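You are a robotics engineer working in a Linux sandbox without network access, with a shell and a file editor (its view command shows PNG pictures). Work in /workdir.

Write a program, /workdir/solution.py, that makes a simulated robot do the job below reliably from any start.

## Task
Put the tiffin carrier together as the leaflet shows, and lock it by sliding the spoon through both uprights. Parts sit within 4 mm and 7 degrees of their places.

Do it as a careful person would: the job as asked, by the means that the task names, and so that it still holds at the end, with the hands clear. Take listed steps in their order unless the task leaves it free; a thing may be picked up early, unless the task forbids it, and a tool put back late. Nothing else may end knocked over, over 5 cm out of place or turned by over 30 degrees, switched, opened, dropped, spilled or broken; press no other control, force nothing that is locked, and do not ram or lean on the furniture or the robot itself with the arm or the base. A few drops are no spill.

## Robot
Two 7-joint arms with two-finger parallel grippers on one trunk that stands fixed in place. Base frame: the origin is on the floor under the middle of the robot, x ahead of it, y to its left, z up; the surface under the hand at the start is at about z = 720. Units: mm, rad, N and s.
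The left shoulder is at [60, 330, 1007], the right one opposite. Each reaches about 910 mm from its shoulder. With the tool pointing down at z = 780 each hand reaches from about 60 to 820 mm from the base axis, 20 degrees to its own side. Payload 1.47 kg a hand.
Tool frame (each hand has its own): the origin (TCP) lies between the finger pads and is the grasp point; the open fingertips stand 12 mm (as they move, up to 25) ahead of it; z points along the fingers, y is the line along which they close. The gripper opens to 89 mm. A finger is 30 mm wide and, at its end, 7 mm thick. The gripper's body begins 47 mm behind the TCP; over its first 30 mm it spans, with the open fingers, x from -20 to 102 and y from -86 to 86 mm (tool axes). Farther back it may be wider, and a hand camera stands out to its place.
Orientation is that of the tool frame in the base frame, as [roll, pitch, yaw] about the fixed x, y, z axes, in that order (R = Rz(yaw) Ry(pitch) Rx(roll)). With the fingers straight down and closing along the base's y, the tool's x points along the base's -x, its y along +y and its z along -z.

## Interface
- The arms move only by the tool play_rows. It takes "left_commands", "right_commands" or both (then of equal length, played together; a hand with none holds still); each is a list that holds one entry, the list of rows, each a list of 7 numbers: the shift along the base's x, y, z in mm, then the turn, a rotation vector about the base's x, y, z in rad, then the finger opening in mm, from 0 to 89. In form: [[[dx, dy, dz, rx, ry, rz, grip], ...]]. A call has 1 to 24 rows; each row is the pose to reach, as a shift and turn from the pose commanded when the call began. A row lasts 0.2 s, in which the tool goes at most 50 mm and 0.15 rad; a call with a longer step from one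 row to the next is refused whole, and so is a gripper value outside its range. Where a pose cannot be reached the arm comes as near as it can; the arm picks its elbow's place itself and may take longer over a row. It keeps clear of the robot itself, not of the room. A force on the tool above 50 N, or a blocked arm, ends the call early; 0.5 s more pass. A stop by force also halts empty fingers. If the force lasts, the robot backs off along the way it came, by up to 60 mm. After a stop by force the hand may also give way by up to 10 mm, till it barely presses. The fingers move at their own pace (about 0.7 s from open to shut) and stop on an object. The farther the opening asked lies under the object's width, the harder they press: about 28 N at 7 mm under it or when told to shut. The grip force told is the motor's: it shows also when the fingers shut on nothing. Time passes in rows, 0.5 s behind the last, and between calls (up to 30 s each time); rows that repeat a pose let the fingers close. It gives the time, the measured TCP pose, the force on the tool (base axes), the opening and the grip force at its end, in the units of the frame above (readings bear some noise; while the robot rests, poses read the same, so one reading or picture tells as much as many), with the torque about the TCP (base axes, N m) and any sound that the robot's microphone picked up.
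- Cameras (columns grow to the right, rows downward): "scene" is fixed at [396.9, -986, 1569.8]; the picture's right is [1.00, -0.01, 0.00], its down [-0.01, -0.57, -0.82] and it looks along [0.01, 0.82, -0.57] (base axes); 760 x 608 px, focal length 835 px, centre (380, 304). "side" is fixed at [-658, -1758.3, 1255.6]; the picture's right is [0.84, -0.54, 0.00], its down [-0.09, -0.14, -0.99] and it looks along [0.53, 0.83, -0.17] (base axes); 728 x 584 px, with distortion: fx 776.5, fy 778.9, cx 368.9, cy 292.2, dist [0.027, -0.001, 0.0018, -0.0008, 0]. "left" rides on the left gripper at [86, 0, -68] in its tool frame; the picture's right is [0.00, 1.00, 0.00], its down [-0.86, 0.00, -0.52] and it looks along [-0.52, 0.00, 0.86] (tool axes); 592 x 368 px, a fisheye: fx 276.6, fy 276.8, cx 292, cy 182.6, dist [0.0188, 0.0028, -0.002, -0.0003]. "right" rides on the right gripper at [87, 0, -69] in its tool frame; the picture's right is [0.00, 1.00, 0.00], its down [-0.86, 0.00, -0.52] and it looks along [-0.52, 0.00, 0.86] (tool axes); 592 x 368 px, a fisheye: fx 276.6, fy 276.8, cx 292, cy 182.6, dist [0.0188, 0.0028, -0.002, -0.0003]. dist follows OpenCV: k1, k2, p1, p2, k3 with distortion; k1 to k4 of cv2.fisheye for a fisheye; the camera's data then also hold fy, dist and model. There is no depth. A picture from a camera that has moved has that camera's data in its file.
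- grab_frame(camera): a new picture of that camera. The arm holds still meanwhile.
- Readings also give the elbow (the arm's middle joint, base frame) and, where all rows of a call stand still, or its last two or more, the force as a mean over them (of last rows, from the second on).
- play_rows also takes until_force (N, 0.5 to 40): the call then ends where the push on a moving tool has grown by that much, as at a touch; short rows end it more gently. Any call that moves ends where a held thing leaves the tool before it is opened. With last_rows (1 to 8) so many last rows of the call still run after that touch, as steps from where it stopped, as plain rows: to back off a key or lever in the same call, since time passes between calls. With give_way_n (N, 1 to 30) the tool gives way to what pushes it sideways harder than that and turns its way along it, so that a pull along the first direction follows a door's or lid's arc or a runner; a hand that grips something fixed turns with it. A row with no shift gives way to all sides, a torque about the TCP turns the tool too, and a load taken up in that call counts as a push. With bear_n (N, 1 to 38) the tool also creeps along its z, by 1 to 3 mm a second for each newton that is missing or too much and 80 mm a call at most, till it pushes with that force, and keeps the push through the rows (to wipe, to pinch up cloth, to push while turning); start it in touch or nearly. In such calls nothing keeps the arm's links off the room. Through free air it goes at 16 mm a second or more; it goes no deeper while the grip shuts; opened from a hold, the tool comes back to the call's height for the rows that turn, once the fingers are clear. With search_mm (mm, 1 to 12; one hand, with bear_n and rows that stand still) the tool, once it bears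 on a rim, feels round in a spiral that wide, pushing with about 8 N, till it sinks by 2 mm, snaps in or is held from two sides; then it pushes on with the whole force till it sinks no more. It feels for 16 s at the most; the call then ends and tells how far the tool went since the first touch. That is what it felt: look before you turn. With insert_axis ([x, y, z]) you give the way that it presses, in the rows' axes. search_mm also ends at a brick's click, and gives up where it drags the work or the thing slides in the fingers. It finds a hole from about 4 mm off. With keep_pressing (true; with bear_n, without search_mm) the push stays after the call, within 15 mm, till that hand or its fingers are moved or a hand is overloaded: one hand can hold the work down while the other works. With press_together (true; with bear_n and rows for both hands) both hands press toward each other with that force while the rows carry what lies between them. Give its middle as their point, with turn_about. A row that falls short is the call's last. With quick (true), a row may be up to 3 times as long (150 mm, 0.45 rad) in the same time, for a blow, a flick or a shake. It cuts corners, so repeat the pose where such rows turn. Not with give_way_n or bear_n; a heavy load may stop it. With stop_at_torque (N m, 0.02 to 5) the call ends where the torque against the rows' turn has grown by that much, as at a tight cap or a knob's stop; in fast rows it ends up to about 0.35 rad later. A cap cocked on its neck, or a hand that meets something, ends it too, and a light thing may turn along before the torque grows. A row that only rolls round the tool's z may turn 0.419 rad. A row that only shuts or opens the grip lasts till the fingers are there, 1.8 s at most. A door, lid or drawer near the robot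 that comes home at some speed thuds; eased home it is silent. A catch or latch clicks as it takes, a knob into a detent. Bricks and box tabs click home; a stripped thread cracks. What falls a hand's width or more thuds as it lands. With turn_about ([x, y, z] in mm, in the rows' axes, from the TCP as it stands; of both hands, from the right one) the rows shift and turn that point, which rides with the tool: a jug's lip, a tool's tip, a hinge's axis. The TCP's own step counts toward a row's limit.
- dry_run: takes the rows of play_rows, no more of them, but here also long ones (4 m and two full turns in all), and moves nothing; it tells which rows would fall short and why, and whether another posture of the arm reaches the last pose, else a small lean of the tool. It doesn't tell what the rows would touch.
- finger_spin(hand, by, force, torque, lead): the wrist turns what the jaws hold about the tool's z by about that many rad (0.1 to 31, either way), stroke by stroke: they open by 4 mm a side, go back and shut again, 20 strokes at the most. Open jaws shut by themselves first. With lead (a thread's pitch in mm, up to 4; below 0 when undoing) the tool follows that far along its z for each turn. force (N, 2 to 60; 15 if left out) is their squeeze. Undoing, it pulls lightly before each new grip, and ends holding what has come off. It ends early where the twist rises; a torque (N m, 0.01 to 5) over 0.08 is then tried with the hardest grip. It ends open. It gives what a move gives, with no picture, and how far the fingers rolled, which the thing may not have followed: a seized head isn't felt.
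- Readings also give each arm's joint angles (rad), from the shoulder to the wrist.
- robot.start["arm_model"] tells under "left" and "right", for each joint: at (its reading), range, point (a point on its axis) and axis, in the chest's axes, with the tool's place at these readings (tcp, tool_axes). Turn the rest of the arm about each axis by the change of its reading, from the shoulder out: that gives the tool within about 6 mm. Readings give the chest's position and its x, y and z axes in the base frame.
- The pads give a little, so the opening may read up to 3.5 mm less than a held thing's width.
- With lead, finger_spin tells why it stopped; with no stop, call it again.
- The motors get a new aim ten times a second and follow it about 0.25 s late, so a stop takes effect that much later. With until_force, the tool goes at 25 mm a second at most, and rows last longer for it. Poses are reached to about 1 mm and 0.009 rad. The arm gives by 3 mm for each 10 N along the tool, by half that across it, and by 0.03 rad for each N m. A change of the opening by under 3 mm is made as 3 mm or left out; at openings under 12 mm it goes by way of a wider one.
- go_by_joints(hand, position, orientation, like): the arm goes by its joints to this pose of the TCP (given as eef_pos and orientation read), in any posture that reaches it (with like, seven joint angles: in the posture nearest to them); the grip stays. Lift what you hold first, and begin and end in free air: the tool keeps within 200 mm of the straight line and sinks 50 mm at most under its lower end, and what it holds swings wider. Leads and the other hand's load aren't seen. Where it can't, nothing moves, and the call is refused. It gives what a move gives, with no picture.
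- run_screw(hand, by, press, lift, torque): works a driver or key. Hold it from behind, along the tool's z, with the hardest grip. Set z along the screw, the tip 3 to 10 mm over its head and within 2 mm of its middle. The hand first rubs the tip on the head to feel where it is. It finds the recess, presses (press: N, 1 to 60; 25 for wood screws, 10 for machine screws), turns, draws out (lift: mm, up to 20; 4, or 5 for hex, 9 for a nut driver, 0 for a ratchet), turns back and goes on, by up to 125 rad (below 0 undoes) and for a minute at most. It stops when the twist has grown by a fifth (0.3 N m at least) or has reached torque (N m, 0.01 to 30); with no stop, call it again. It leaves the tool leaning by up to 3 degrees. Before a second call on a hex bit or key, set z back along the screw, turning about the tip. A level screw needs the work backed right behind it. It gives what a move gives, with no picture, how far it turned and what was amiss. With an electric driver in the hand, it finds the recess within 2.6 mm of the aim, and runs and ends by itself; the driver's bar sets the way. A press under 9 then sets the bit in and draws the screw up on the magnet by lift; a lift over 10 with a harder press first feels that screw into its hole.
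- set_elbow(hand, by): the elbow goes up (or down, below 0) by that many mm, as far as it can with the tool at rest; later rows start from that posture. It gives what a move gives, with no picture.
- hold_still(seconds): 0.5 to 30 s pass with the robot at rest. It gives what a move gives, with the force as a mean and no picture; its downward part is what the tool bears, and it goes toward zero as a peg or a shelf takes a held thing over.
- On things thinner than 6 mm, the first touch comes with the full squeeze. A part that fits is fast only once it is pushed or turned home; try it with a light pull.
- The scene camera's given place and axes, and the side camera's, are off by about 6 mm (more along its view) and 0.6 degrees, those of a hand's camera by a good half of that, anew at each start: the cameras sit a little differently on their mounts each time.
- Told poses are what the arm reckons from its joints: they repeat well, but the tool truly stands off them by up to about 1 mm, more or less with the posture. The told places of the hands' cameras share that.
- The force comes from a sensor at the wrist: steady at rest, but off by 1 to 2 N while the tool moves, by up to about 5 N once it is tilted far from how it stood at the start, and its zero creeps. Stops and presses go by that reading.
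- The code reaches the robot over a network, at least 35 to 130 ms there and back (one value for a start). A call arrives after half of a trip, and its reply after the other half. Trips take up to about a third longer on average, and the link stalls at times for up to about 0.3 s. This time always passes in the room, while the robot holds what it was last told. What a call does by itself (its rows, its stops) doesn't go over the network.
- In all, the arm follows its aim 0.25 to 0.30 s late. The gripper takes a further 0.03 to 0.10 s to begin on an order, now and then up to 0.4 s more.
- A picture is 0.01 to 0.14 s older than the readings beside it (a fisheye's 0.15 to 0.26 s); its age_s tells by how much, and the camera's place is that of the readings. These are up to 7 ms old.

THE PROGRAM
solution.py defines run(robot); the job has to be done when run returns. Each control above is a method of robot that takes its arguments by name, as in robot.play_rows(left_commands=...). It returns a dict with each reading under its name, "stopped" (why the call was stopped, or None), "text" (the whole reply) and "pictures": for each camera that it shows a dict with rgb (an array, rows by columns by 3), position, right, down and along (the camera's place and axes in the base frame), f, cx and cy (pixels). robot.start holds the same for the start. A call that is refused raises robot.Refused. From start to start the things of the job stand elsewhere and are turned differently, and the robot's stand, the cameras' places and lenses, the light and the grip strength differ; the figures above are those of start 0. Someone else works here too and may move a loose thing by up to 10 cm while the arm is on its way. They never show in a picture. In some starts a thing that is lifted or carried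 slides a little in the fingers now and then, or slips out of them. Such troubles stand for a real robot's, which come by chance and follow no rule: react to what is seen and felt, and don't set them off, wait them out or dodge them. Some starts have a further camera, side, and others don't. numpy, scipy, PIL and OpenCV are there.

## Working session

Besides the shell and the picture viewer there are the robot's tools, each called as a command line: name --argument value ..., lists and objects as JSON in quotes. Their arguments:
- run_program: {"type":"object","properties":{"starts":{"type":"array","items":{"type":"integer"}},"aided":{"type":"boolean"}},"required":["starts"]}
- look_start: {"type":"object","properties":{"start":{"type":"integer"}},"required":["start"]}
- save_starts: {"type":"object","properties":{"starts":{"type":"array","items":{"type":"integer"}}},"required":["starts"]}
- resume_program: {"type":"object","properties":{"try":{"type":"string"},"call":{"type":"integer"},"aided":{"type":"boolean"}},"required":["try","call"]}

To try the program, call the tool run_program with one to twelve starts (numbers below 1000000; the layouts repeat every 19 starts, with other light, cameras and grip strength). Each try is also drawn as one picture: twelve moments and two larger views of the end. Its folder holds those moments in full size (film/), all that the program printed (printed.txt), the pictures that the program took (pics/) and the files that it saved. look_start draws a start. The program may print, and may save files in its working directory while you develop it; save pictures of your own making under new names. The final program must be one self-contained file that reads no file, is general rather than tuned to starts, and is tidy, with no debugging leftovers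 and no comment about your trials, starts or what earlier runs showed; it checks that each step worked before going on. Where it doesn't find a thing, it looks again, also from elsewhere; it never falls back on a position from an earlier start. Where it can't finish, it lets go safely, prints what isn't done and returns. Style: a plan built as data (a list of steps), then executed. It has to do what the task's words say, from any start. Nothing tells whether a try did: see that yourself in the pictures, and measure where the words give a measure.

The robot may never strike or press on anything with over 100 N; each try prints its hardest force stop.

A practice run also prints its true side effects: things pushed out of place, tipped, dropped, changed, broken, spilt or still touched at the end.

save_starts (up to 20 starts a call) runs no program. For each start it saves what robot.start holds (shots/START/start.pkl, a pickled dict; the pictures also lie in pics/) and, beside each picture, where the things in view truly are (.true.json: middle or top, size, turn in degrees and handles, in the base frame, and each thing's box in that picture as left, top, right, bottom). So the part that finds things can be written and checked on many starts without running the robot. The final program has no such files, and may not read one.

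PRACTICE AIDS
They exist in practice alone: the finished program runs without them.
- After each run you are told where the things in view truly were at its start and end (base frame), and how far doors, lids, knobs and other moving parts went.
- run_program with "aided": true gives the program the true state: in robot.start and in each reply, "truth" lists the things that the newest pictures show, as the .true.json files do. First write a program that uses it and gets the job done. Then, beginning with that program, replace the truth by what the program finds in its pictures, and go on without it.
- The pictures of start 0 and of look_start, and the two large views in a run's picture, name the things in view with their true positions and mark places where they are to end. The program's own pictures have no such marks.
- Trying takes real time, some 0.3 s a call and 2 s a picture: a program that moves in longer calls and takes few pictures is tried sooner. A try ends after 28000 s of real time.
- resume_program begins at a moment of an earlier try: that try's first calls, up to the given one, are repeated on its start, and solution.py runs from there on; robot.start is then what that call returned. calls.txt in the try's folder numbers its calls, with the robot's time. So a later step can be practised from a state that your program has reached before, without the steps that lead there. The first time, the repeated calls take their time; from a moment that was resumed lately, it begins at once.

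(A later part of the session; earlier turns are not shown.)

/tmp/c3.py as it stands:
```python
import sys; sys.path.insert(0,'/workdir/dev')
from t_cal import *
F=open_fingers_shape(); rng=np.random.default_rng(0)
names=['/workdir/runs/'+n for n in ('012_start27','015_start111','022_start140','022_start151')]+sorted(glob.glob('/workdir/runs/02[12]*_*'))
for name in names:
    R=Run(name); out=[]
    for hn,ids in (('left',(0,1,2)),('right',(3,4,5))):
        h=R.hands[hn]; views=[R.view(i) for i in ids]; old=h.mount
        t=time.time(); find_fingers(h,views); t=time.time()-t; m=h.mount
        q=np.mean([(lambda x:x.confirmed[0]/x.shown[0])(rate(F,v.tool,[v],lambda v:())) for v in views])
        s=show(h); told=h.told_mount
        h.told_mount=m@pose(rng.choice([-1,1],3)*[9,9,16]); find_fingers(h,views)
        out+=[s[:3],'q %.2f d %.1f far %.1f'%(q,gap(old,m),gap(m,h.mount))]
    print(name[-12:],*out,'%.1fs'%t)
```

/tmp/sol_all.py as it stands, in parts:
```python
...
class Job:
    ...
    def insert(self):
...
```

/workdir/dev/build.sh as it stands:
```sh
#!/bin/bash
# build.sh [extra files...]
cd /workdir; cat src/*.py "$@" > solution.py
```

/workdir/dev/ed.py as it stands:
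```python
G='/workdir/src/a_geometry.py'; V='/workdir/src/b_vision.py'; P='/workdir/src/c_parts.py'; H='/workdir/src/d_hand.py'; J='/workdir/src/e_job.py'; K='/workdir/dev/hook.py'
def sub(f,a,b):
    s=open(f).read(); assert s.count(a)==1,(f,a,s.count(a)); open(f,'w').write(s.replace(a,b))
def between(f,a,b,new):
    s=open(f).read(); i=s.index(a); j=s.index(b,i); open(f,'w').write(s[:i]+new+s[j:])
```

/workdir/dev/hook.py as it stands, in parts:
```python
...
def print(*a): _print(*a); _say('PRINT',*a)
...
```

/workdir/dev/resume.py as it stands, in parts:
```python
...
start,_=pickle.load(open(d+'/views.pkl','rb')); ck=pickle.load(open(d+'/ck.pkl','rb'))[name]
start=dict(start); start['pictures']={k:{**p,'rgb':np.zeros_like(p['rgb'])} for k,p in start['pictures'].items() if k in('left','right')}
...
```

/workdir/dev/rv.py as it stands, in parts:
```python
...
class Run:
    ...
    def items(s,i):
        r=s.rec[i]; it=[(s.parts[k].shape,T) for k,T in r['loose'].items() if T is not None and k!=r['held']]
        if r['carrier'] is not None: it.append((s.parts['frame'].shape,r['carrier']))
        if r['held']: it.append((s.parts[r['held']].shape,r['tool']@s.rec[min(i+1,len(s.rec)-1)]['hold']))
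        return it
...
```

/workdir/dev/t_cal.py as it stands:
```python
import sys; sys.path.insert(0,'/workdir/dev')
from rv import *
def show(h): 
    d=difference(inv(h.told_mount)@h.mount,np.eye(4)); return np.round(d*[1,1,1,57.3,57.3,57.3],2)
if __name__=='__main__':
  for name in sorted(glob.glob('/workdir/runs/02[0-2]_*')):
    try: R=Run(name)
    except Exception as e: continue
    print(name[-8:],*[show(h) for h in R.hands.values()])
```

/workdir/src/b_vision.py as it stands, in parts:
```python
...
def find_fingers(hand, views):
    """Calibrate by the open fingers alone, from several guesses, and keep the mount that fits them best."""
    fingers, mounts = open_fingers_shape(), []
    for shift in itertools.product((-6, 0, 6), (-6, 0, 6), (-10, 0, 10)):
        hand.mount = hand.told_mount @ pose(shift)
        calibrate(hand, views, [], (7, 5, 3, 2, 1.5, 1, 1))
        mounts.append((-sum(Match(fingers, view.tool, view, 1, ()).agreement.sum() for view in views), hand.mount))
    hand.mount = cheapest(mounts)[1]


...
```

```bash
cd /workdir; PYTHONPATH=dev:$PYTHONPATH python - <<'E'
from ed import *
sub(V,'itertools.product((-6, 0, 6), (-6, 0, 6), (-10, 0, 10))','itertools.product((-9, -3, 3, 9), (-9, -3, 3, 9), (-14, -5, 5, 14))')
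E
python /tmp/c3.py | awk '{print $1,$NF}  {for(i=1;i<=NF;i++) if($i=="far" && $(i+1)>0.9) print "FAR",$0}' | grep FAR; awk '/STEP spoon/{f=1} f' runs/022_start142/log.txt | cut -c1-250 | head -90
```

```text
277 636s ######## STEP spoon
278 642s    TRUE spoon at [630.0 201.0 744.0 -90.0 0.0] [741.0, 747.0] tool [300 -519 1060] w 44.3
279 642s === grasp spoon left [77.3 0.0 6.0] [-0.15 -0.00 -0.99] [0.99 -0.00 -0.15] twin 0
283 656s spot spoon [82] True 1:0.83[0.83 0.79]128 1:0.38[0.50 0.27]119 0:0.83[0.82 0.79]128 last 0.83[0.82 0.79]128 [630.4 201.2 745.6] -90.0 err [0.4 0.2 -0.0] yaw 0.0 tilt 0.0/0
286 662s spot spoon [83] True  last 0.80[0.79 0.76]89 [630.3 201.7 745.6] -90.1 err [0.3 0.7 0.0] yaw -0.1 tilt 0.0/0
289 666s    TRUE spoon in tool [-75.2 0.6 19.2 0.1 0.0] [766.0, 772.0] tool [630 124 777] w 27.5
290 666s hold [84] spoon kept 0.75[0.70 0.75]80 slid 0.76[0.71 0.75]80 NEW [-75.9 0.3 17.1] [0.0 -8.3 0.4] cant 0 w 27.5 err [0.3 0.4 0.7] yaw 0.3 tilt 0.3/0
291 669s play_rows stopped in row 7 (left hand): the held thing left the tool; the comman [] [630.0 124.6 931.1] F [-0.30 -0.10 -0.30] w 0.0
291 669s    TRUE spoon in tool [-39.1 -7.5 192.1 -1.9 180.0] [744.0, 750.0] tool [630 125 931] w 0.0
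291 669s PRINT Setback: the spoon has left the fingers.
292 670s    TRUE spoon at [637.0 192.0 747.0 -92.0 180.0] [744.0, 750.0] tool [630 124 931] w 45.9
302 686s spot spoon [85, 86, 87, 88] True 1:0.72[0.79 0.64]461 1:0.42[0.51 0.34]427 5:0.75[0.79 0.70]461 0:0.20[0.41 0.12]449 last 0.20[0.41 0.12]449 [637.2 191.2 745.6] -91.7 err [0.2 -0.8 -3.0] yaw 0.3 tilt 0.0/180
307 704s spot spoon [89, 90] True 1:0.69[0.76 0.60]228 1:0.45[0.61 0.34]216 5:0.70[0.76 0.63]228 0:0.70[0.75 0.62]228 last 0.70[0.75 0.62]228 [637.2 191.3 745.0] -91.6 err [0.2 -0.7 -3.6] yaw 0.4 tilt 0.3/180
307 704s === face up False 0.74[0.78 0.68]690 rim 24.2 err [0.2 -0.7 -3.6] yaw 0.4 tilt 0.3/180
307 704s home spoon False [-356.38 171.81 0.04] TRULY [-340.0 80.0 28.6] yaw -2 tilt 180
308 704s === grasp spoon left [-30.0 -0.0 25.0] [0.00 0.00 -1.00] [-1.00 0.00 0.00] twin 0
313 723s spot spoon [91] True 1:0.51[0.85 0.32]184 1:0.52[0.57 0.43]158 0:0.84[0.86 0.77]182 last 0.84[0.86 0.77]182 [636.8 191.6 745.0] -91.5 err [-0.2 -0.4 -3.6] yaw 0.5 tilt 1.2/180
316 728s spot spoon [92] True  last 0.81[0.81 0.77]188 [637.0 192.0 745.7] -91.5 err [-0.0 0.0 -2.9] yaw 0.5 tilt 1.3/180
320 738s    TRUE spoon in tool [-29.9 0.4 10.2 -179.5 180.0] [769.0, 774.0] tool [637 222 782] w 7.6
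321 738s hold [93] spoon kept 0.67[0.75 0.33]95 slid 0.67[0.76 0.33]95 NEW [-29.9 -0.1 11.8] [-0.5 -0.0 -180.0] cant -0 w 7.6 err [-0.4 0.1 -3.1] yaw -0.4 tilt 1.0/180
323 744s    TRUE spoon in tool [-29.8 0.5 10.6 179.2 158.0] [1037.0, 1054.0] tool [533 177 1055] w 7.6
324 748s    TRUE spoon in tool [-29.9 -0.2 10.3 178.6 135.0] [1078.0, 1104.0] tool [422 128 1098] w 7.6
326 754s    TRUE spoon in tool [-52.5 2.2 110.2 -1.0 135.0] [1078.0, 1104.0] tool [306 156 1167] w 88.8
326 754s === meet True ('left', '[422 128 1098]', 'z', '[-0.61 -0.36 -0.71]', 'x', '[0.51 -0.86 0.00]') ('right', '[306 156 1167]', 'z', '[0.61 0.35 -0.71]', 'x', '[-0.50 0.87 0.00]')
328 754s hold [94, 95] spoon kept 0.75[0.69 0.78]190 slid 0.78[0.73 0.79]188 NEW [-30.8 -0.1 12.3] [-0.4 -0.0 -179.7] cant -0 w 7.6 err [-2.7 -0.6 -2.5] yaw 1.5 tilt 45.1/135
329 759s    TRUE spoon in tool [677.6 -14.1 -25.4 38.8 135.0] [1078.0, 1104.0] tool [300 -520 1060] w 88.8
329 759s === side ['0.13[0.67 0.03]97', '0.79[0.79 0.73]96'] err [-0.7 0.6 -0.3] yaw 1.5 tilt 134.9/135
329 759s === put down False [637.0 192.0 745.7]
331 763s    TRUE spoon in tool [-29.4 0.4 10.0 178.8 90.0] [1075.0, 1104.0] tool [426 130 1090] w 7.6
332 763s dry right hand would fall short: row 2, 3 (row 2: the arm would meet the other arm; short by 43.0 mm and 0.105 rad; no clear posture reaches the last pose from here; it does with the tool turned by [0.07,
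336 772s    TRUE spoon in tool [-75.8 0.8 109.9 7.6 90.0] [1076.0, 1104.0] tool [274 113 1089] w 88.8
337 772s === meet True ('left', '[433 146 1090]', 'z', '[-0.49 -0.87 0.00]', 'x', '[0.87 -0.49 0.00]') ('right', '[274 114 1089]', 'z', '[0.62 0.78 -0.00]', 'x', '[-0.78 0.62 0.00]')
339 772s hold [96, 97] spoon kept 0.79[0.75 0.79]187 slid 0.79[0.75 0.81]184 NEW [-30.9 -0.1 12.2] [0.1 -178.7 0.0] cant 0 w 7.6 err [-1.3 -0.4 0.0] yaw 0.1 tilt 89.9/90
340 776s    TRUE spoon in tool [-75.9 0.5 65.3 8.6 90.0] [1075.0, 1104.0] tool [302 150 1090] w 45.6
342 776s hold [98, 99] spoon kept 0.78[0.75 0.77]186 slid 0.77[0.75 0.77]187 NEW [-31.0 -0.0 12.2] [0.1 -178.6 0.0] cant -0 w 7.6 err [-1.3 -0.4 0.1] yaw 0.0 tilt 89.9/90
343 781s    TRUE spoon in tool [-76.0 0.4 20.6 8.6 90.0] [1075.0, 1104.0] tool [330 185 1090] w 45.6
345 783s    TRUE spoon in tool [-29.6 -0.1 10.5 178.7 90.0] [1076.0, 1104.0] tool [433 146 1090] w 23.5
346 786s    TRUE spoon in tool [-30.3 0.3 79.4 178.7 90.0] [1076.0, 1104.0] tool [468 206 1090] w 23.5
347 791s    TRUE spoon in tool [419.0 -30.9 -30.4 -130.9 90.0] [1075.0, 1104.0] tool [300 560 1060] w 23.5
348 791s hold [100] spoon kept 0.81[0.81 0.76]77 slid 0.82[0.82 0.77]76 NEW [-76.3 -0.1 18.1] [-0.0 -8.6 -0.0] cant -0 w 27.5 err [-0.6 -0.5 -0.2] yaw -0.0 tilt 89.9/90
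348 791s === handed over True right err [-0.6 -0.5 -0.2] yaw -0.0 tilt 89.9/90
349 793s    TRUE spoon in tool [-76.1 0.5 20.3 8.6 90.0] [1075.0, 1104.0] tool [330 185 1089] w 27.5
350 793s hold [101] spoon kept 0.81[0.81 0.76]77 slid 0.82[0.82 0.77]76  [-76.3 -0.1 18.1] [-0.0 -8.6 -0.0] cant -0 w 27.5 err [-0.4 -0.5 -0.6] yaw -0.0 tilt 89.9/90
352 799s play_rows  ['right hand out of reach, approached as far as the arm can: row 11 (row 11: the arm would m'] [341.4 138.0 1076.7] F [0.30 1.40 -1.00] w 27.5
352 799s    TRUE spoon in tool [-76.4 0.1 20.3 8.4 75.0] [1057.0, 1089.0] tool [341 138 1077] w 27.5
352 799s PRINT Setback: the right arm has fallen short.
353 801s === unwind right
354 804s play_rows  ['right hand out of reach, approached as far as the arm can: row 8 (row 8: joint 6, 7 at its'] [364.4 -44.9 1078.0] F [0.10 0.50 -0.40] w 27.5
354 804s    TRUE spoon in tool [-76.2 -0.4 20.4 5.7 45.0] [1043.0, 1085.0] tool [364 -45 1078] w 27.5
355 804s REFUSED go_by_joints it found no way there; nothing moved
355 804s === unwound [364.4 -44.9 1078.0]
356 804s hold [102] spoon kept 0.71[0.70 0.67]77 slid 0.72[0.69 0.69]76  [-76.3 -0.1 18.1] [-0.0 -8.6 -0.0] cant -0 w 27.5 err [-0.3 -0.0 0.6] yaw 0.2 tilt 44.4/45
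358 812s play_rows  ['right hand out of reach, approached as far as the arm can: row 21 (row 21: joint 5, 6 at i'] [379.3 -73.1 1043.4] F [0.10 -0.20 -0.20] w 27.5
358 812s    TRUE spoon in tool [-75.9 -0.5 20.9 3.8 23.0] [1014.0, 1045.0] tool [379 -73 1043] w 27.5
358 812s PRINT Setback: the right arm has fallen short.
359 814s === unwind right
360 815s play_rows  ['right hand out of reach, approached as far as the arm can: row 2 (row 2: joint 5, 6 at its'] [379.3 -76.6 1043.1] F [0.30 0.00 -0.20] w 27.5
361 815s REFUSED go_by_joints it found no way there; nothing moved
361 815s === unwound [379.3 -76.6 1043.1]
362 815s hold [103] spoon kept 0.76[0.82 0.66]77 slid 0.77[0.82 0.67]76  [-76.3 -0.1 18.1] [-0.0 -8.6 -0.0] cant -0 w 27.5 err [0.8 0.3 0.8] yaw -0.4 tilt 22.4/23
364 819s play_rows  ['right hand out of reach, approached as far as the arm can: row 2 (row 2: joint 5, 6 at its'] [378.3 -78.4 1041.0] F [0.40 -0.10 -0.20] w 27.5
364 819s PRINT Setback: the right arm has fallen short.
365 821s === unwind right
366 822s play_rows  ['right hand out of reach, approached as far as the arm can: row 3 (row 3: joint 5, 6 at its'] [378.1 -84.3 1040.2] F [0.00 -0.30 0.00] w 27.5
367 822s REFUSED go_by_joints it found no way there; nothing moved
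367 822s === unwound [378.1 -84.3 1040.2]
368 822s hold [104] spoon kept 0.84[0.85 0.77]76 slid 0.85[0.86 0.78]78  [-76.3 -0.1 18.1] [-0.0 -8.6 -0.0] cant -0 w 27.5 err [0.4 0.6 1.5] yaw -0.3 tilt 21.7/22
370 826s play_rows  ['right hand out of reach, approached as far as the arm can: row 2 (row 2: joint 5, 6 at its'] [377.6 -86.0 1038.7] F [0.20 0.00 -0.20] w 27.5
370 826s PRINT Setback: the right arm has fallen short.
371 828s === unwind right
372 829s play_rows  ['right hand out of reach, approached as far as the arm can: row 3 (row 3: joint 5, 6 at its'] [376.9 -91.9 1038.7] F [0.20 -0.10 -0.30] w 27.5
372 829s    TRUE spoon in tool [-75.8 -0.6 21.8 3.5 21.0] [1003.0, 1040.0] tool [377 -92 1039] w 27.5
373 829s REFUSED go_by_joints it found no way there; nothing moved
373 829s === unwound [376.9 -91.9 1038.7]
374 829s hold [105] spoon kept 0.81[0.79 0.77]78 slid 0.83[0.81 0.80]86  [-76.3 -0.1 18.1] [-0.0 -8.6 -0.0] cant -0 w 27.5 err [-0.1 0.3 2.2] yaw -0.6 tilt 20.7/21
376 833s play_rows  ['right hand out of reach, approached as far as the arm can: row 2 (row 2: joint 5, 6 at its'] [376.3 -92.9 1037.1] F [0.00 -0.20 -0.40] w 27.5
376 833s PRINT Setback: the right arm has fallen short.
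377 835s === unwind right
378 839s play_rows  ['right hand out of reach, approached as far as the arm can: row 16 (row 16: joint 6, 7 at i'] [389.2 -212.6 1059.9] F [0.10 -0.20 -0.60] w 27.5
378 839s    TRUE spoon in tool [-76.5 -0.1 21.7 1.5 13.0] [1019.0, 1059.0] tool [389 -213 1060] w 27.5
379 839s REFUSED go_by_joints it found no way there; nothing moved
379 839s === unwound [389.2 -212.6 1059.9]
380 839s hold [106] spoon kept 0.76[0.75 0.71]78 slid 0.79[0.77 0.76]85  [-76.3 -0.1 18.1] [-0.0 -8.6 -0.0] cant -0 w 27.5 err [-0.1 0.5 1.9] yaw -0.2 tilt 11.7/13
382 847s    TRUE spoon in tool [-75.9 -0.2 22.3 0.5 4.0] [1003.0, 1020.0] tool [395 -124 1024] w 27.5
383 849s    TRUE spoon in tool [-76.7 -0.6 22.0 -0.4 1.0] [999.0, 1009.0] tool [397 -99 1014] w 27.5
384 849s hold [107] spoon kept 0.69[0.67 0.65]78 slid 0.78[0.74 0.78]85  [-76.3 -0.1 18.1] [-0.0 -8.6 -0.0] cant -0 w 27.5 err [-0.5 -0.9 2.2] yaw 0.4 tilt 0.1/1
385 852s play_rows  ['right hand out of reach, approached as far as the arm can: row 6 (row 6: joint 6 at its en'] [541.2 -97.3 1013.4] F [-0.50 -0.20 -0.40] w 27.5
385 852s PRINT Setback: the right arm has fallen short.
386 853s === unwind right
387 858s    TRUE spoon in tool [-76.4 0.2 22.1 0.1 7.0] [1022.0, 1049.0] tool [459 -215 1053] w 27.5
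```

```bash
cd /workdir; awk '/STEP spoon/{f=1} f' runs/022_start142/log.txt | cut -c1-200 | sed -n '90,125p'; echo ...; tail -22 runs/022_start142/log.txt | cut -c1-200; ls runs/022_start142; sed -n '345,392p' runs/022_start142/calls.txt | cut -c1-200
```

```text
387 858s    TRUE spoon in tool [-76.4 0.2 22.1 0.1 7.0] [1022.0, 1049.0] tool [459 -215 1053] w 27.5
388 859s play_rows  ['right hand out of reach, approached as far as the arm can: row 2 (row 2: joint 6, 7 at its'] [452.7 -224.2 1055.4] F [-0.40 -0.30 -0.30] w 27.5
389 859s REFUSED go_by_joints it found no way there; nothing moved
389 859s === unwound [452.7 -224.2 1055.4]
390 859s hold [108] spoon kept 0.69[0.68 0.63]78 slid 0.76[0.78 0.69]84  [-76.3 -0.1 18.1] [-0.0 -8.6 -0.0] cant -0 w 27.5 err [-0.3 -0.1 2.6] yaw 0.5 tilt 5.7/7
392 867s    TRUE spoon in tool [-76.0 0.1 23.3 -0.2 2.0] [998.0, 1012.0] tool [402 -110 1017] w 27.5
394 869s hold [109] spoon kept 0.62[0.65 0.55]78 slid 0.77[0.73 0.77]83 NEW [-76.7 -0.0 20.8] [0.0 -10.3 0.0] cant -0 w 27.5 err [-0.8 0.5 1.2] yaw -0.4 tilt 1.7/2
395 872s play_rows  ['right hand out of reach, approached as far as the arm can: row 6 (row 6: joint 6 at its en'] [542.3 -97.8 1013.6] F [-0.50 0.00 -0.50] w 27.5
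395 872s PRINT Setback: the right arm has fallen short.
396 873s === unwind right
397 878s    TRUE spoon in tool [-75.9 0.3 23.3 -0.1 7.0] [1020.0, 1049.0] tool [459 -216 1052] w 27.5
398 879s play_rows  ['right hand out of reach, approached as far as the arm can: row 2 (row 2: joint 6, 7 at its'] [452.5 -224.7 1054.6] F [-0.10 -0.30 -0.40] w 27.5
399 879s REFUSED go_by_joints it found no way there; nothing moved
399 879s === unwound [452.5 -224.7 1054.6]
400 879s hold [110] spoon kept 0.75[0.75 0.69]83 slid 0.75[0.76 0.69]83  [-76.7 -0.0 20.8] [0.0 -10.3 0.0] cant -0 w 27.5 err [-0.1 -0.6 1.4] yaw 0.2 tilt 7.2/8
402 887s    TRUE spoon in tool [-75.2 -0.5 23.9 0.1 1.0] [1001.0, 1012.0] tool [402 -110 1017] w 27.5
404 889s hold [111] spoon kept 0.74[0.68 0.75]83 slid 0.77[0.72 0.77]82  [-76.7 -0.0 20.8] [0.0 -10.3 0.0] cant -0 w 27.5 err [0.1 -0.2 1.6] yaw 0.5 tilt 0.3/1
405 891s play_rows  ['right hand out of reach, approached as far as the arm can: row 6 (row 6: joint 6 at its en'] [546.5 -99.8 1013.4] F [-0.50 -0.20 -0.60] w 27.5
405 891s PRINT Setback: the right arm has fallen short.
406 892s === unwind right
407 897s    TRUE spoon in tool [-75.6 0.5 23.9 0.2 7.0] [1021.0, 1049.0] tool [461 -216 1053] w 27.5
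408 898s play_rows  ['right hand out of reach, approached as far as the arm can: row 2 (row 2: joint 6, 7 at its'] [455.8 -222.8 1054.7] F [-0.40 -0.20 -0.50] w 27.5
409 898s REFUSED go_by_joints it found no way there; nothing moved
409 898s === unwound [455.8 -222.8 1054.7]
410 898s hold [112] spoon kept 0.71[0.68 0.69]83 slid 0.76[0.78 0.70]82  [-76.7 -0.0 20.8] [0.0 -10.3 0.0] cant -0 w 27.5 err [-0.7 -0.1 2.5] yaw 0.4 tilt 6.5/8
412 906s    TRUE spoon in tool [-76.0 -0.5 24.0 0.3 2.0] [999.0, 1010.0] tool [399 -105 1015] w 27.5
414 908s hold [113] spoon kept 0.63[0.54 0.68]83 slid 0.77[0.71 0.78]81 NEW [-76.5 -0.0 22.4] [0.0 -11.5 0.0] cant -0 w 27.5 err [-0.3 0.2 0.0] yaw -0.3 tilt 0.8/1
415 910s play_rows  ['right hand out of reach, approached as far as the arm can: row 6 (row 6: joint 6 at its en'] [545.0 -99.3 1013.2] F [-0.40 -0.10 -0.60] w 27.5
415 910s PRINT Setback: the right arm has fallen short.
416 912s === unwind right
417 917s    TRUE spoon in tool [-75.1 -0.2 24.9 -0.1 8.0] [1019.0, 1050.0] tool [460 -217 1053] w 27.5
418 918s play_rows  ['right hand out of reach, approached as far as the arm can: row 2 (row 2: joint 6, 7 at its'] [454.5 -223.7 1054.3] F [-0.30 -0.10 -0.40] w 27.5
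419 918s REFUSED go_by_joints it found no way there; nothing moved
419 918s === unwound [454.5 -223.7 1054.3]
420 918s hold [114] spoon kept 0.76[0.75 0.71]81 slid 0.76[0.75 0.72]81  [-76.5 -0.0 22.4] [0.0 -11.5 0.0] cant -0 w 27.5 err [0.1 -0.9 0.5] yaw 0.3 tilt 7.8/8
422 926s    TRUE spoon in tool [-73.7 -0.4 30.8 0.1 6.0] [988.0, 1015.0] tool [402 -110 1017] w 27.5
...
527 1047s play_rows  ['right hand out of reach, approached as far as the arm can: row 3 (row 3: joint 5, 6 at its'] [564.7 -168.5 1015.7] F [-0.30 -0.10 -0.90] w 27.3
528 1047s REFUSED go_by_joints it found no way there; nothing moved
528 1047s === unwound [564.7 -168.5 1015.7]
529 1047s hold [134] spoon kept 0.50[0.34 0.70]66 slid 0.51[0.35 0.70]66  [-73.0 1.0 33.8] [0.2 -21.8 0.8] cant -6 w 27.3 err [-0.0 0.6 1.1] yaw -0.1 tilt 2.3/6
531 1051s play_rows  ['right hand out of reach, approached as far as the arm can: row 2 (row 2: joint 5, 6 at its'] [565.4 -168.0 1014.6] F [-0.10 -0.10 -1.00] w 27.3
531 1051s PRINT Setback: the right arm has fallen short.
532 1052s === unwind right
533 1054s play_rows  ['right hand out of reach, approached as far as the arm can: row 3 (row 3: joint 5, 6 at its'] [557.7 -172.9 1016.4] F [-0.20 -0.10 -0.80] w 27.3
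534 1054s REFUSED go_by_joints it found no way there; nothing moved
534 1054s === unwound [557.7 -172.9 1016.4]
535 1054s hold [135] spoon kept 0.39[0.24 0.65]66 slid 0.44[0.25 0.37]31  [-73.0 1.0 33.8] [0.2 -21.8 0.8] cant -6 w 27.3 err [-0.4 0.0 1.4] yaw 0.5 tilt 3.5/6
537 1057s play_rows  ['right hand out of reach, approached as far as the arm can: row 2 (row 2: joint 6 at its en'] [559.1 -172.6 1016.3] F [-0.20 -0.10 -0.80] w 27.3
537 1057s PRINT Setback: the right arm has fallen short.
537 1057s PRINT Stopping: the spoon would not go home. Not done: spoon.
538 1059s === unwind right
539 1060s play_rows  ['right hand out of reach, approached as far as the arm can: row 2 (row 2: joint 5, 6 at its'] [555.3 -175.1 1017.5] F [-0.30 0.00 -0.90] w 27.3
540 1060s REFUSED go_by_joints it found no way there; nothing moved
540 1060s === unwound [555.3 -175.1 1017.5]
541 1061s play_rows  ['right hand out of reach, approached as far as the arm can: row 2 (row 2: joint 5, 6 at its'] [556.5 -163.7 1016.5] F [-0.20 0.10 -0.90] w 27.3
541 1061s put_down raised []
541 1061s PRINT The hands are not clear: the right arm has fallen short.
541 1061s cpu 215
calls.txt
ck.pkl
film
film.png
log.txt
pics
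printed.txt
solution.py
views.pkl
345 783.4 s play_rows
346 786.0 s play_rows
347 791.0 s play_rows
348 791.1 s grab_frame
349 792.9 s play_rows
350 793.0 s grab_frame
351 794.8 s play_rows
352 799.2 s play_rows
353 800.6 s play_rows
354 803.7 s play_rows
355 803.8 s grab_frame
356 806.4 s play_rows
357 812.5 s play_rows
358 814.0 s play_rows
359 815.0 s play_rows
360 815.2 s grab_frame
361 817.1 s play_rows
362 819.4 s play_rows
363 820.8 s play_rows
364 822.1 s play_rows
365 822.2 s grab_frame
366 824.1 s play_rows
367 826.3 s play_rows
368 827.7 s play_rows
369 829.0 s play_rows
370 829.1 s grab_frame
371 831.1 s play_rows
372 833.2 s play_rows
373 834.7 s play_rows
374 838.8 s play_rows
375 838.9 s grab_frame
376 840.9 s play_rows
377 847.0 s play_rows
378 849.4 s play_rows
379 849.5 s grab_frame
380 851.6 s play_rows
381 853.1 s play_rows
382 858.1 s play_rows
383 859.2 s play_rows
384 859.3 s grab_frame
385 861.2 s play_rows
386 867.4 s play_rows
387 869.0 s play_rows
388 869.1 s grab_frame
389 871.6 s play_rows
390 873.0 s play_rows
391 878.1 s play_rows
392 879.1 s play_rows
```

```bash
cd /workdir; python - <<'E'
import sys; sys.path.insert(0,'/workdir/dev')
from rv import *
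R=Run('022_start142')
for k in('left','right'):
    m=R.start['arm_model'][k]
    for a,b in m.items(): print(k,a,np.array(b).round(2).tolist())
print(R.start['text'][:1500])
E
grep -h "joints\|REFUSED" runs/0{19,20,21,22}*/log.txt | cut -c1-150 | sed 's/^[0-9]* [0-9]*s //' | sort | uniq -c | sort -rn | head -30
```

```text
left at [0.7, -0.2, -0.23, 2.04, -0.05, 1.3, -2.65]
left range [[-3.05, 3.05], [-2.02, 2.06], [-3.05, 3.05], [-0.05, 3.16], [-3.05, 3.05], [-1.66, 3.11], [-3.05, 3.05]]
left point [[60.0, 330.0, 0.0], [60.0, 330.0, 0.0], [14.8, 368.3, 287.0], [60.7, 345.0, 297.3], [371.8, 183.1, 279.9], [371.8, 183.1, 279.9], [438.9, 147.2, 182.9]]
left axis [[0.0, 0.0, -1.0], [0.65, 0.76, 0.0], [0.15, -0.13, -0.98], [0.46, 0.89, -0.05], [-0.85, 0.45, 0.27], [0.47, 0.88, -0.0], [0.0, 0.0, 1.0]]
     28 REFUSED go_by_joints it found no way there; nothing moved
      1 joints [-0.674, -0.499, -0.07, 2.241, -0.037, 1.401, -2.128]
      1 joints [-0.641, -0.572, -0.016, 2.297, -0.002, 1.417, -2.056]Traceback (most recent call last):
  File "<stdin>", line 6, in <module>
numpy._core._exceptions._UFuncOutputCastingError: Cannot cast ufunc 'multiply' output from dtype('float64') to dtype('bool') with casting rule 'same_kind'
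```

```bash
cd /workdir; python - <<'E'
import sys; sys.path.insert(0,'/workdir/dev')
from rv import *
R=Run('022_start142')
print(R.start['arm_model'])
print({k:v for k,v in R.start.items() if k not in('pictures','arm_model','text','truth')})
E
cat dev/resume.py; awk '/STEP handle/{f=1} f' runs/022_start146/log.txt | cut -c1-220 | head -70
```

```text
{'left': {'at': [0.70284, -0.20351, -0.22969, 2.04134, -0.04712, 1.2987, -2.65133], 'range': [[-3.05433, 3.05433], [-2.02458, 2.05949], [-3.05433, 3.05433], [-0.05236, 3.15905], [-3.05433, 3.05433], [-1.65806, 3.10669], [-3.05433, 3.05433]], 'point': [[60.0, 330.0, 0.0], [60.0, 330.0, 0.0], [14.8, 368.3, 287.0], [60.7, 345.0, 297.3], [371.8, 183.1, 279.9], [371.8, 183.1, 279.9], [438.9, 147.2, 182.9]], 'axis': [[0.0, 0.0, -1.0], [0.6464, 0.763, 0.0], [0.1542, -0.1307, -0.9794], [0.4592, 0.8871, -0.046], [-0.8497, 0.4538, 0.2685], [0.4709, 0.8822, -0.0006], [0.0001, 0.0007, 1.0]], 'slides': [False, False, False, False, False, False, False], 'tcp': [438.9, 147.1, 33.1], 'tool_axes': [[-1.0, 0.0001, 0.0001], [0.0001, 1.0, -0.0007], [-0.0001, -0.0007, -1.0]]}, 'right': {'at': [-1.44478, 0.55257, 1.74393, 1.95686, -0.56165, 1.33064, -2.66372], 'range': [[-3.05433, 3.05433], [-2.02458, 2.05949], [-3.05433, 3.05433], [-0.05236, 3.15905], [-3.05433, 3.05433], [-1.65806, 3.10669], [-3.05433, 3.05433]], 'point': [[60.0, -330.0, 0.0], [60.0, -330.0, 0.0], [79.3, -482.6, 249.4], [129.7, -468.4, 254.1], [458.1, -345.4, 236.8], [458.1, -345.4, 236.8], [525.7, -310.5, 139.9]], 'axis': [[0.0, 0.0, 1.0], [0.9921, 0.1257, 0.0], [0.066, -0.5207, 0.8512], [-0.2763, 0.8102, 0.517], [0.8634, 0.4455, -0.2368], [-0.4587, 0.8886, -0.0005], [0.0012, 0.0, -1.0]], 'slides': [False, False, False, False, False, False, False], 'tcp': [525.9, -310.5, -9.9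], 'tool_axes': [[-1.0, 0.0015, -0.0012], [0.0015, 1.0, 0.0], [0.0012, 0.0, -1.0]]}}
{'stopped': None, 'time': 0.0, 'left_eef_pos': [439.0, 147.3, 1040.0], 'left_orientation': [3.142, 0.0, 3.142], 'left_wrist_force': [0.0, 0.0, 0.0], 'left_torque': [0.0, 0.0, 0.0], 'left_grip_width': 88.8, 'left_grasp_force': 0.0, 'left_joint angles': [0.703, -0.204, -0.23, 2.042, -0.047, 1.299, -2.651], 'left_elbow': [61.0, 345.2, 1304.0], 'right_eef_pos': [525.7, -310.6, 997.1], 'right_orientation': [3.141, 0.002, 3.14], 'right_wrist_force': [0.0, 0.0, 0.0], 'right_torque': [0.0, 0.0, 0.0], 'right_grip_width': 88.8, 'right_grasp_force': 0.1, 'right_joint angles': [-1.445, 0.553, 1.744, 1.957, -0.562, 1.33, -2.663], 'right_elbow': [130.0, -467.8, 1261.1], 'chest position': [-0.2, -0.0, 1006.9], 'chest axes': [[1.0, -0.0002, 0.0], [0.0002, 1.0, 0.0], [0.0, 0.0, 1.0]]}
# usage: resume.py RUN_FOLDER STEP [extra.py]  -> builds solution.py that resumes at that step; prints the call number
import sys,pickle,zlib,base64,subprocess,numpy as np
d='/workdir/runs/'+sys.argv[1]; name=sys.argv[2]
start,_=pickle.load(open(d+'/views.pkl','rb')); ck=pickle.load(open(d+'/ck.pkl','rb'))[name]
start=dict(start); start['pictures']={k:{**p,'rgb':np.zeros_like(p['rgb'])} for k,p in start['pictures'].items() if k in('left','right')}
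blob=base64.b64encode(zlib.compress(pickle.dumps((start,name,ck)))).decode()
subprocess.run(['/workdir/dev/build.sh','dev/hook.py',*sys.argv[3:]],cwd='/workdir')
s=open('/workdir/solution.py').read().replace('_RESUME=None','_RESUME=%r'%blob); open('/workdir/solution.py','w').write(s)
print('call',ck['n'])
183 436s ######## STEP handle
184 436s === grasp handle left [0.0 0.0 64.0] [0.00 -0.00 -1.00] [1.00 0.00 0.00] twin 0
185 440s    TRUE handle at [551.0 -69.0 756.0 -116.0 0.0] [720.0, 793.0] tool [551 -69 1014] w 43.2
188 449s spot handle [53] True 1:0.73[0.72 0.72]334 1:0.23[0.19 0.28]398 0:0.73[0.72 0.72]334 last 0.73[0.72 0.72]334 [550.3 -69.1 720.0] 64.3 err [-0.7 -0.1 0.3] yaw 0.3 tilt 0.0/0
191 455s spot handle [54] True  last 0.69[0.65 0.72]370 [550.6 -69.4 720.0] 64.4 err [-0.4 -0.4 0.3] yaw 0.4 tilt 0.0/0
194 460s    TRUE handle in tool [-0.3 0.5 27.1 179.6 0.0] [745.0, 818.0] tool [551 -70 809] w 15.2
195 460s hold [55] handle kept 0.67[0.62 0.70]242 slid 0.67[0.62 0.69]243 NEW [0.1 0.1 63.7] [0.0 0.1 -0.3] cant 0 w 15.2 err [-0.1 0.6 -0.3] yaw 0.2 tilt 0.2/0
198 466s hold [56] handle kept 0.71[0.65 0.76]242 slid 0.71[0.65 0.76]242  [0.1 0.1 63.7] [0.0 0.1 -0.3] cant 0 w 15.2 err [-0.2 0.2 0.1] yaw 0.2 tilt 0.2/0
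199 471s    TRUE handle in tool [0.2 3.6 28.3 179.6 7.0] [949.0, 1026.0] tool [326 115 1015] w 15.2
200 471s hold [57] handle kept 0.40[0.32 0.49]243 slid 0.40[0.32 0.50]243  [0.1 0.1 63.7] [0.0 0.1 -0.3] cant 0 w 15.2 err [-3.2 1.4 0.9] yaw 0.2 tilt 0.3/7
200 471s spot carrier [57] True 1:0.70[0.77 0.64]512 0:0.70[0.77 0.64]512 last 0.70[0.77 0.64]512 [492.3 95.0 720.0] 65.3 err [0.2 -0.0 0.0] yaw 0.3 tilt 0.0/0
200 471s spot carrier [56, 57] True  last 0.67[0.71 0.62]1007 [491.9 94.7 720.0] 65.7 err [-0.1 -0.3 0.0] yaw 0.7 tilt 0.0/0
201 481s play_rows stopped in row 5 (left hand): the held thing left the tool; the comman ['heard: thud'] [436.0 101.8 1016.1] F [0.20 0.20 0.50] w 0.0
201 481s    TRUE handle in tool [-37.8 -41.6 281.0 -106.0 104.0] [707.0, 763.0] tool [436 102 1016] w 0.0
201 481s PRINT Setback: the handle has left the fingers.
202 483s    TRUE handle at [382.0 84.0 735.0 -40.0 104.0] [707.0, 763.0] tool [436 102 1016] w 44.5
213 502s spot carrier [58, 59, 60, 61] True  last 0.63[0.65 0.61]1260 [493.8 94.5 720.0] 64.3 err [0.8 0.5 0.0] yaw -0.7 tilt 0.0/0
213 502s spot handle [58, 59, 60, 61] True 1:0.36[0.35 0.34]183 1:0.59[0.60 0.56]829 3:0.14[0.11 0.17]963 5:0.60[0.60 0.58]837 0:0.17[0.16 0.18]507 last 0.17[0.16 0.18]507 [359.5 57.1 744.0] 139.6 err [0.3 -0.1 -0.0] yaw
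217 538s spot handle [62, 63] True 1:0.32[0.29 0.33]343 1:0.59[0.64 0.53]461 5:0.62[0.64 0.58]463 0:0.58[0.64 0.52]460 last 0.58[0.64 0.52]460 [359.6 57.3 743.8] 139.6 err [0.4 0.2 -0.0] yaw -0.4 tilt 104.1/104
217 538s home handle False [-126.70 139.27 2.12] TRULY [-56.0 96.4 -21.3] yaw 75 tilt 104
218 538s === grasp handle left [38.0 15.0 -1.0] [0.00 -1.00 0.00] [0.00 -0.00 -1.00] twin 0
222 560s spot handle [64] True 1:0.19[0.17 0.19]312 1:0.54[0.51 0.55]290 0:0.59[0.55 0.62]292 last 0.59[0.55 0.62]292 [358.5 56.6 745.1] 139.6 err [-0.6 -0.6 1.1] yaw -0.4 tilt 104.3/104
225 567s spot handle [65] True  last 0.67[0.63 0.67]204 [358.3 56.3 745.2] 139.7 err [-1.0 -1.0 0.9] yaw -0.3 tilt 104.9/104
228 572s    TRUE handle in tool [-38.7 -38.3 15.9 89.4 104.0] [731.0, 789.0] tool [331 83 786] w 2.9
229 572s hold [66] handle kept 0.66[0.66 0.63]168 slid 0.66[0.67 0.62]176 NEW [-1.9 -37.8 15.3] [70.0 -70.2 -69.1] cant 0 w 2.9 err [-0.7 -0.1 0.0] yaw 0.2 tilt 105.9/104
229 572s === put down False [358.3 56.3 745.2]
231 579s    TRUE handle in tool [-39.0 -38.1 15.7 89.8 82.0] [1011.0, 1061.0] tool [372 -7 1046] w 2.9
232 584s    TRUE handle in tool [-39.6 -37.9 15.9 89.9 48.0] [1067.0, 1146.0] tool [430 -140 1093] w 2.9
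233 586s    TRUE handle in tool [-39.3 -38.6 16.1 89.8 44.0] [1076.0, 1156.0] tool [439 -158 1099] w 2.9
235 591s    TRUE handle in tool [-0.4 0.1 117.0 -179.5 44.0] [1076.0, 1156.0] tool [345 -245 1199] w 88.4
236 592s    TRUE handle in tool [-0.4 0.6 116.8 179.9 44.0] [1076.0, 1156.0] tool [345 -245 1199] w 88.4
236 592s === meet True ('left', '[439 -158 1099]', 'z', '[-0.36 -0.62 -0.69]', 'x', '[0.34 0.60 -0.72]') ('right', '[345 -245 1199]', 'z', '[0.35 0.62 -0.70]', 'x', '[0.87 -0.50 -0.00]')
238 592s hold [67, 68] handle kept 0.68[0.69 0.66]462 slid 0.69[0.70 0.67]459 NEW [-1.8 -38.0 15.6] [68.9 -69.3 -69.4] cant 0 w 2.9 err [1.1 0.8 -0.4] yaw 0.2 tilt 43.8/44
239 598s    TRUE handle in tool [1.2 -0.1 72.3 179.9 44.0] [1076.0, 1156.0] tool [361 -216 1168] w 43.9
241 598s hold [69, 70] handle kept 0.69[0.71 0.66]504 slid 0.69[0.71 0.66]504 NEW [-1.9 -38.1 15.8] [69.0 -69.3 -69.4] cant 0 w 2.9 err [-0.1 0.7 -0.5] yaw 0.2 tilt 43.8/44
242 603s    TRUE handle in tool [-0.9 0.3 27.1 179.9 44.0] [1076.0, 1156.0] tool [378 -190 1136] w 43.6
244 606s    TRUE handle in tool [-39.3 -38.6 16.1 89.9 44.0] [1075.0, 1156.0] tool [439 -158 1099] w 32.0
245 608s    TRUE handle in tool [-39.0 -37.4 86.3 89.9 44.0] [1075.0, 1156.0] tool [464 -114 1148] w 32.0
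246 613s    TRUE handle in tool [599.5 238.1 -106.0 -147.2 44.0] [1075.0, 1156.0] tool [320 476 1070] w 32.0
247 615s    TRUE handle in tool [737.1 39.3 -55.5 -129.8 44.0] [1075.0, 1156.0] tool [300 560 1060] w 32.0
248 615s hold [71] handle kept 0.58[0.58 0.56]235 slid 0.60[0.57 0.60]233 NEW [-0.3 0.3 63.4] [-0.5 -0.0 0.1] cant 0 w 15.2 err [0.6 -0.1 1.3] yaw 0.1 tilt 43.5/44
248 615s === handed over True right err [0.6 -0.1 1.3] yaw 0.1 tilt 43.5/44
249 617s    TRUE handle in tool [-0.4 1.0 27.4 179.9 44.0] [1075.0, 1156.0] tool [377 -189 1135] w 15.2
250 617s hold [72] handle kept 0.60[0.59 0.58]233 slid 0.61[0.59 0.61]233  [-0.3 0.3 63.4] [-0.5 -0.0 0.1] cant 0 w 15.2 err [0.3 0.4 1.0] yaw 0.1 tilt 43.5/44
252 624s play_rows stopped in row 19 (right hand): the held thing left the tool; the comm ['heard: thud'] [570.4 -52.5 1038.3] F [-0.80 -0.50 -0.80] w 0.0
252 624s    TRUE handle in tool [-371.4 -49.5 276.2 171.9 8.0] [726.0, 817.0] tool [570 -52 1038] w 0.0
252 624s PRINT Setback: the handle has left the fingers.
253 626s play_rows  ['heard: thud'] [570.3 -52.6 1038.5] F [-1.00 -0.60 -0.50] w 43.9
253 626s    TRUE handle at [190.0 -27.0 96.0 -31.0 125.0] [17.0, 175.0] tool [570 -53 1038] w 43.9
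254 627s    TRUE handle at [187.0 -31.0 95.0 -24.0 124.0] [16.0, 173.0] tool [570 -53 1038] w 43.9
263 644s spot carrier [73, 74, 75, 76] True  last 0.57[0.61 0.53]808 [494.0 94.4 720.0] 64.9 err [0.9 0.4 0.0] yaw -0.1 tilt 0.0/0
263 644s spot handle [73, 74, 75, 76] False 1:0.26[0.23 0.26]130 1:0.26[0.27 0.23]224 3:0.13[0.11 0.16]446 0:0.03[0.03 0.03]792 last 0.03[0.03 0.03]792 [563.5 -46.2 720.0] 46.2 err [376.5 -15.2 661.3] yaw 70.2 tilt 0.0/1
281 710s spot carrier [77, 78, 79, 80, 81, 82] True 1:0.56[0.60 0.52]1141 0:0.56[0.59 0.53]1141 last 0.56[0.59 0.53]1141 [493.9 94.2 720.0] 64.4 err [0.9 0.2 0.0] yaw -0.6 tilt 0.0/0
281 710s spot handle [77, 78, 79, 80, 81, 82] False 1:0.30[0.29 0.31]476 1:0.18[0.21 0.15]371 3:0.17[0.12 0.28]659 0:0.03[0.03 0.03]469 last 0.03[0.03 0.03]469 [563.5 -46.2 720.0] 46.2 err [376.5 -15.2 661.3] yaw 70.2 ti
299 786s spot carrier [83, 84, 85, 86, 87, 88] True 1:0.61[0.65 0.58]1416 0:0.62[0.65 0.58]1416 last 0.62[0.65 0.58]1416 [493.7 94.4 720.0] 64.6 err [0.7 0.4 0.0] yaw -0.4 tilt 0.0/0
299 786s spot handle [83, 84, 85, 86, 87, 88] False 1:0.24[0.21 0.26]564 1:0.21[0.27 0.16]423 3:0.15[0.13 0.16]838 5:0.29[0.25 0.32]625 0:0.05[0.04 0.05]519 last 0.05[0.04 0.05]519 [563.5 -46.2 720.0] 46.2 err [376.5 -15
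299 786s PRINT Stopping: the handle cannot be found. Not done: handle, spoon.
301 821s cpu 358
```

```bash
cd /workdir; grep "spot leaflet" runs/022_start146/log.txt | cut -c1-200; python - <<'E'
import sys; sys.path.insert(0,'/workdir/dev')
from rv import *
R=Run('022_start146')
for i in (72,73):
  for t in R.rec[i]['truth']: print(i,t['name'],t.get('centre'),t.get('size'),t.get('yaw'),t.get('tilt'))
E
python dev/rv.py 022_start146 -1 71 72 73 74 75 76; grep -h "left the tool" -A3 runs/0{12,14,16,20,21,22}*/log.txt | grep -v PRINT | awk '/left the tool/{match($0,/\] \[[^]]*\] F/); p=substr($0,RSTART+2,RLENGTH-4)} /TRUE .* at /{print p, $0}' | cut -c1-130
```

```text
18 45s spot leaflet [0, 1, 2, 3, 4, 5] True 1:0.62[0.75 0.52]310 last 0.44[0.42 0.45]326 [711.9 -116.5 720.0] -97.9 err [0.9 -0.7 -0.0] yaw 0.1 tilt 0.0/0
72 tiffin frame [493.0, 94.0, 819.0] [122.0, 92.0, 198.0] 65.0 0
72 deep tiffin tin [493.0, 95.0, 755.0] [132.0, 104.0, 62.0] -115.0 0
72 medium tiffin tin [495.0, 95.0, 806.0] [132.0, 104.0, 52.0] 65.0 0
72 shallow tiffin tin [494.0, 95.0, 847.0] [132.0, 104.0, 42.0] -115.0 0
72 tiffin lid [494.0, 94.0, 875.0] [106.0, 106.0, 26.0] 117.0 0
72 tiffin handle [386.0, -173.0, 1115.0] [136.0, 40.0, 73.0] 150.0 44
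72 tiffin spoon [580.0, 301.0, 744.0] [187.0, 28.0, 6.0] -90.0 0
73 tiffin frame [493.0, 94.0, 819.0] [122.0, 92.0, 198.0] 65.0 0
73 deep tiffin tin [493.0, 95.0, 755.0] [132.0, 104.0, 62.0] -115.0 0
73 medium tiffin tin [495.0, 95.0, 806.0] [132.0, 104.0, 52.0] 65.0 0
73 shallow tiffin tin [494.0, 95.0, 847.0] [132.0, 104.0, 42.0] -115.0 0
73 tiffin lid [494.0, 94.0, 875.0] [106.0, 106.0, 26.0] 117.0 0
73 tiffin handle [187.0, -31.0, 95.0] [136.0, 40.0, 73.0] -24.0 124
73 tiffin spoon [580.0, 301.0, 744.0] [187.0, 28.0, 6.0] -90.0 0
73 leaflet [806.0, -129.0, 853.0] [420.0, 193.0, 265.0] -98.0 0
[586.3 -295.3 999.9] 91 214s    TRUE medium tin at [590.0 -284.0 746.0 66.0 0.0] [720.0, 772.0] tool [586 -295 1000] w 35.9
[530.0 124.2 963.0] 279 583s    TRUE spoon at [495.0 139.0 725.0 -112.0 2.0] [719.0, 730.0] tool [530 124 963] w 45.9
[405.6 227.2 998.0] 32 99s    TRUE deep tin at [392.0 231.0 751.0 113.0 0.0] [720.0, 782.0] tool [406 227 998] w 36.0
[434.1 159.5 999.7] 52 134s    TRUE deep tin at [434.0 170.0 751.0 -143.0 0.0] [720.0, 782.0] tool [434 160 1000] w 36.0
[463.6 -368.4 1000.2] 109 242s    TRUE medium tin at [455.0 -350.0 746.0 13.0 0.0] [720.0, 772.0] tool [464 -368 1000] w 36.0
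[459.3 209.3 1016.3] 250 506s    TRUE handle at [575.0 117.0 735.0 -87.0 104.0] [707.0, 763.0] tool [459 209 1016] w 44.0
[528.9 173.6 864.6] 255 557s    TRUE spoon at [526.0 248.0 747.0 -87.0 180.0] [744.0, 750.0] tool [529 174 865] w 45.9
[530.0 165.6 999.0] 274 592s    TRUE spoon at [554.0 223.0 725.0 -76.0 6.0] [719.0, 732.0] tool [530 166 999] w 45.9
[571.1 -143.0 936.3] 188 435s    TRUE handle at [556.0 -175.0 735.0 -81.0 104.0] [707.0, 763.0] tool [571 -143 937] w 43.5
[571.2 -303.3 1012.9] 71 177s    TRUE medium tin at [578.0 -289.0 746.0 55.0 0.0] [720.0, 772.0] tool [571 -303 1013] w 36.0
[408.2 -113.7 1013.7] 92 244s    TRUE medium tin at [427.0 -184.0 746.0 -138.0 0.0] [720.0, 772.0] tool [408 -114 1014] w 36.0
[466.1 342.1 1013.4] 119 293s    TRUE shallow tin at [464.0 428.0 741.0 7.0 0.0] [720.0, 762.0] tool [466 342 1014] w 36.0
[424.0 319.4 1013.8] 119 291s    TRUE shallow tin at [427.0 284.0 741.0 172.0 0.0] [720.0, 762.0] tool [424 319 1014] w 36.1
[350.6 -438.2 959.2] 71 188s    TRUE medium tin at [333.0 -409.0 746.0 160.0 0.0] [720.0, 772.0] tool [351 -438 959] w 36.0
[505.2 -158.8 931.7] 215 489s    TRUE handle at [510.0 -98.0 735.0 -16.0 104.0] [707.0, 763.0] tool [505 -159 932] w 44.1
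[354.3 416.9 1014.3] 108 278s    TRUE shallow tin at [367.0 405.0 741.0 -149.0 0.0] [720.0, 762.0] tool [354 417 1014] w 36.0
[529.7 123.6 990.5] 254 599s    TRUE spoon at [497.0 153.0 722.0 -98.0 1.0] [717.0, 726.0] tool [530 124 991] w 45.6
[497.5 578.4 1014.4] 121 302s    TRUE shallow tin at [504.0 635.0 741.0 171.0 0.0] [720.0, 762.0] tool [498 578 1014] w 36.0
[463.8 -420.6 1013.6] 79 210s    TRUE medium tin at [483.0 -427.0 746.0 -7.0 0.0] [720.0, 772.0] tool [464 -421 1014] w 36.0
[529.6 327.8 1014.9] 147 362s    TRUE shallow tin at [479.0 372.0 741.0 64.0 0.0] [720.0, 762.0] tool [530 328 1015] w 36.0
[600.0 373.3 1014.2] 34 110s    TRUE deep tin at [602.0 482.0 751.0 -6.0 0.0] [720.0, 782.0] tool [600 373 1014] w 36.0
[812.9 195.0 904.6] 140 336s    TRUE shallow tin at [902.0 165.0 741.0 -108.0 0.0] [720.0, 762.0] tool [813 195 905] w 36.0
[853.5 180.3 948.3] 170 388s    TRUE shallow tin at [950.0 148.0 741.0 -107.0 0.0] [720.0, 762.0] tool [854 180 948] w 36.0
[454.2 79.9 1013.6] 150 358s    TRUE lid at [448.0 95.0 733.0 66.0 0.0] [720.0, 746.0] tool [454 80 1013] w 45.6
[304.8 -214.6 1013.9] 73 198s    TRUE medium tin at [338.0 -191.0 746.0 171.0 0.0] [720.0, 772.0] tool [305 -215 1014] w 36.1
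[530.0 275.1 1014.7] 257 586s    TRUE spoon at [522.0 234.0 734.0 -95.0 8.0] [718.0, 750.0] tool [530 275 1015] w 45.5
[467.2 297.2 1014.0] 128 317s    TRUE shallow tin at [496.0 361.0 741.0 -31.0 0.0] [720.0, 762.0] tool [467 297 1014] w 36.0
[445.6 -119.0 885.7] 193 454s    TRUE lid at [446.0 -117.0 733.0 -139.0 0.0] [720.0, 746.0] tool [446 -119 886] w 45.6
[489.4 75.3 1014.0] 233 563s    TRUE spoon at [525.0 88.0 722.0 38.0 1.0] [717.0, 726.0] tool [489 75 1014] w 46.0
[452.8 285.4 1014.2] 235 532s    TRUE spoon at [407.0 264.0 722.0 -54.0 1.0] [717.0, 726.0] tool [453 285 1014] w 46.1
[373.0 431.8 961.8] 34 111s    TRUE deep tin at [328.0 424.0 751.0 -77.0 0.0] [720.0, 782.0] tool [373 432 962] w 36.0
[569.6 75.1 1014.8] 217 504s    TRUE handle at [591.0 138.0 741.0 34.0 89.0] [720.0, 762.0] tool [570 75 1015] w 44.4
[505.9 -25.4 779.8] 145 346s    TRUE lid at [506.0 -26.0 733.0 81.0 0.0] [720.0, 746.0] tool [506 -25 780] w 46.0
[344.5 -50.3 874.1] 173 451s    TRUE lid at [344.0 -50.0 733.0 -59.0 0.0] [720.0, 746.0] tool [344 -51 874] w 46.0
[419.1 189.4 1014.5] 225 571s    TRUE lid at [450.0 159.0 881.0 -27.0 0.0] [868.0, 894.0] tool [419 189 1015] w 45.6
[384.4 -4.6 779.3] 142 356s    TRUE lid at [384.0 -5.0 733.0 -97.0 0.0] [720.0, 746.0] tool [384 -5 779] w 46.1
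[297.7 167.3 1042.8] 213 516s    TRUE handle at [388.0 175.0 735.0 135.0 104.0] [707.0, 763.0] tool [297 167 1042] w 44.0
[413.4 -38.2 1014.4] 158 382s    TRUE lid at [413.0 -26.0 733.0 -171.0 0.0] [720.0, 746.0] tool [413 -38 1014] w 46.4
[412.0 -26.2 956.3] 186 441s    TRUE lid at [412.0 -32.0 733.0 -171.0 0.0] [720.0, 746.0] tool [412 -26 956] w 45.9
[630.0 124.6 931.1] 292 670s    TRUE spoon at [637.0 192.0 747.0 -92.0 180.0] [744.0, 750.0] tool [630 124 931] w 45.9
[607.2 -56.2 889.6] 189 442s    TRUE handle at [639.0 -62.0 756.0 77.0 0.0] [720.0, 793.0] tool [607 -56 889] w 43.7
[436.0 101.8 1016.1] 202 483s    TRUE handle at [382.0 84.0 735.0 -40.0 104.0] [707.0, 763.0] tool [436 102 1016] w 44.5
[326.0 233.6 1014.0] 33 106s    TRUE deep tin at [281.0 200.0 751.0 -39.0 0.0] [720.0, 782.0] tool [326 234 1014] w 36.0
[355.8 -195.0 779.8] 177 428s    TRUE lid at [356.0 -197.0 733.0 10.0 0.0] [720.0, 746.0] tool [356 -195 780] w 46.1
[388.9 -50.2 1013.9] 146 364s    TRUE lid at [407.0 -54.0 733.0 -87.0 0.0] [720.0, 746.0] tool [389 -50 1014] w 45.5
```

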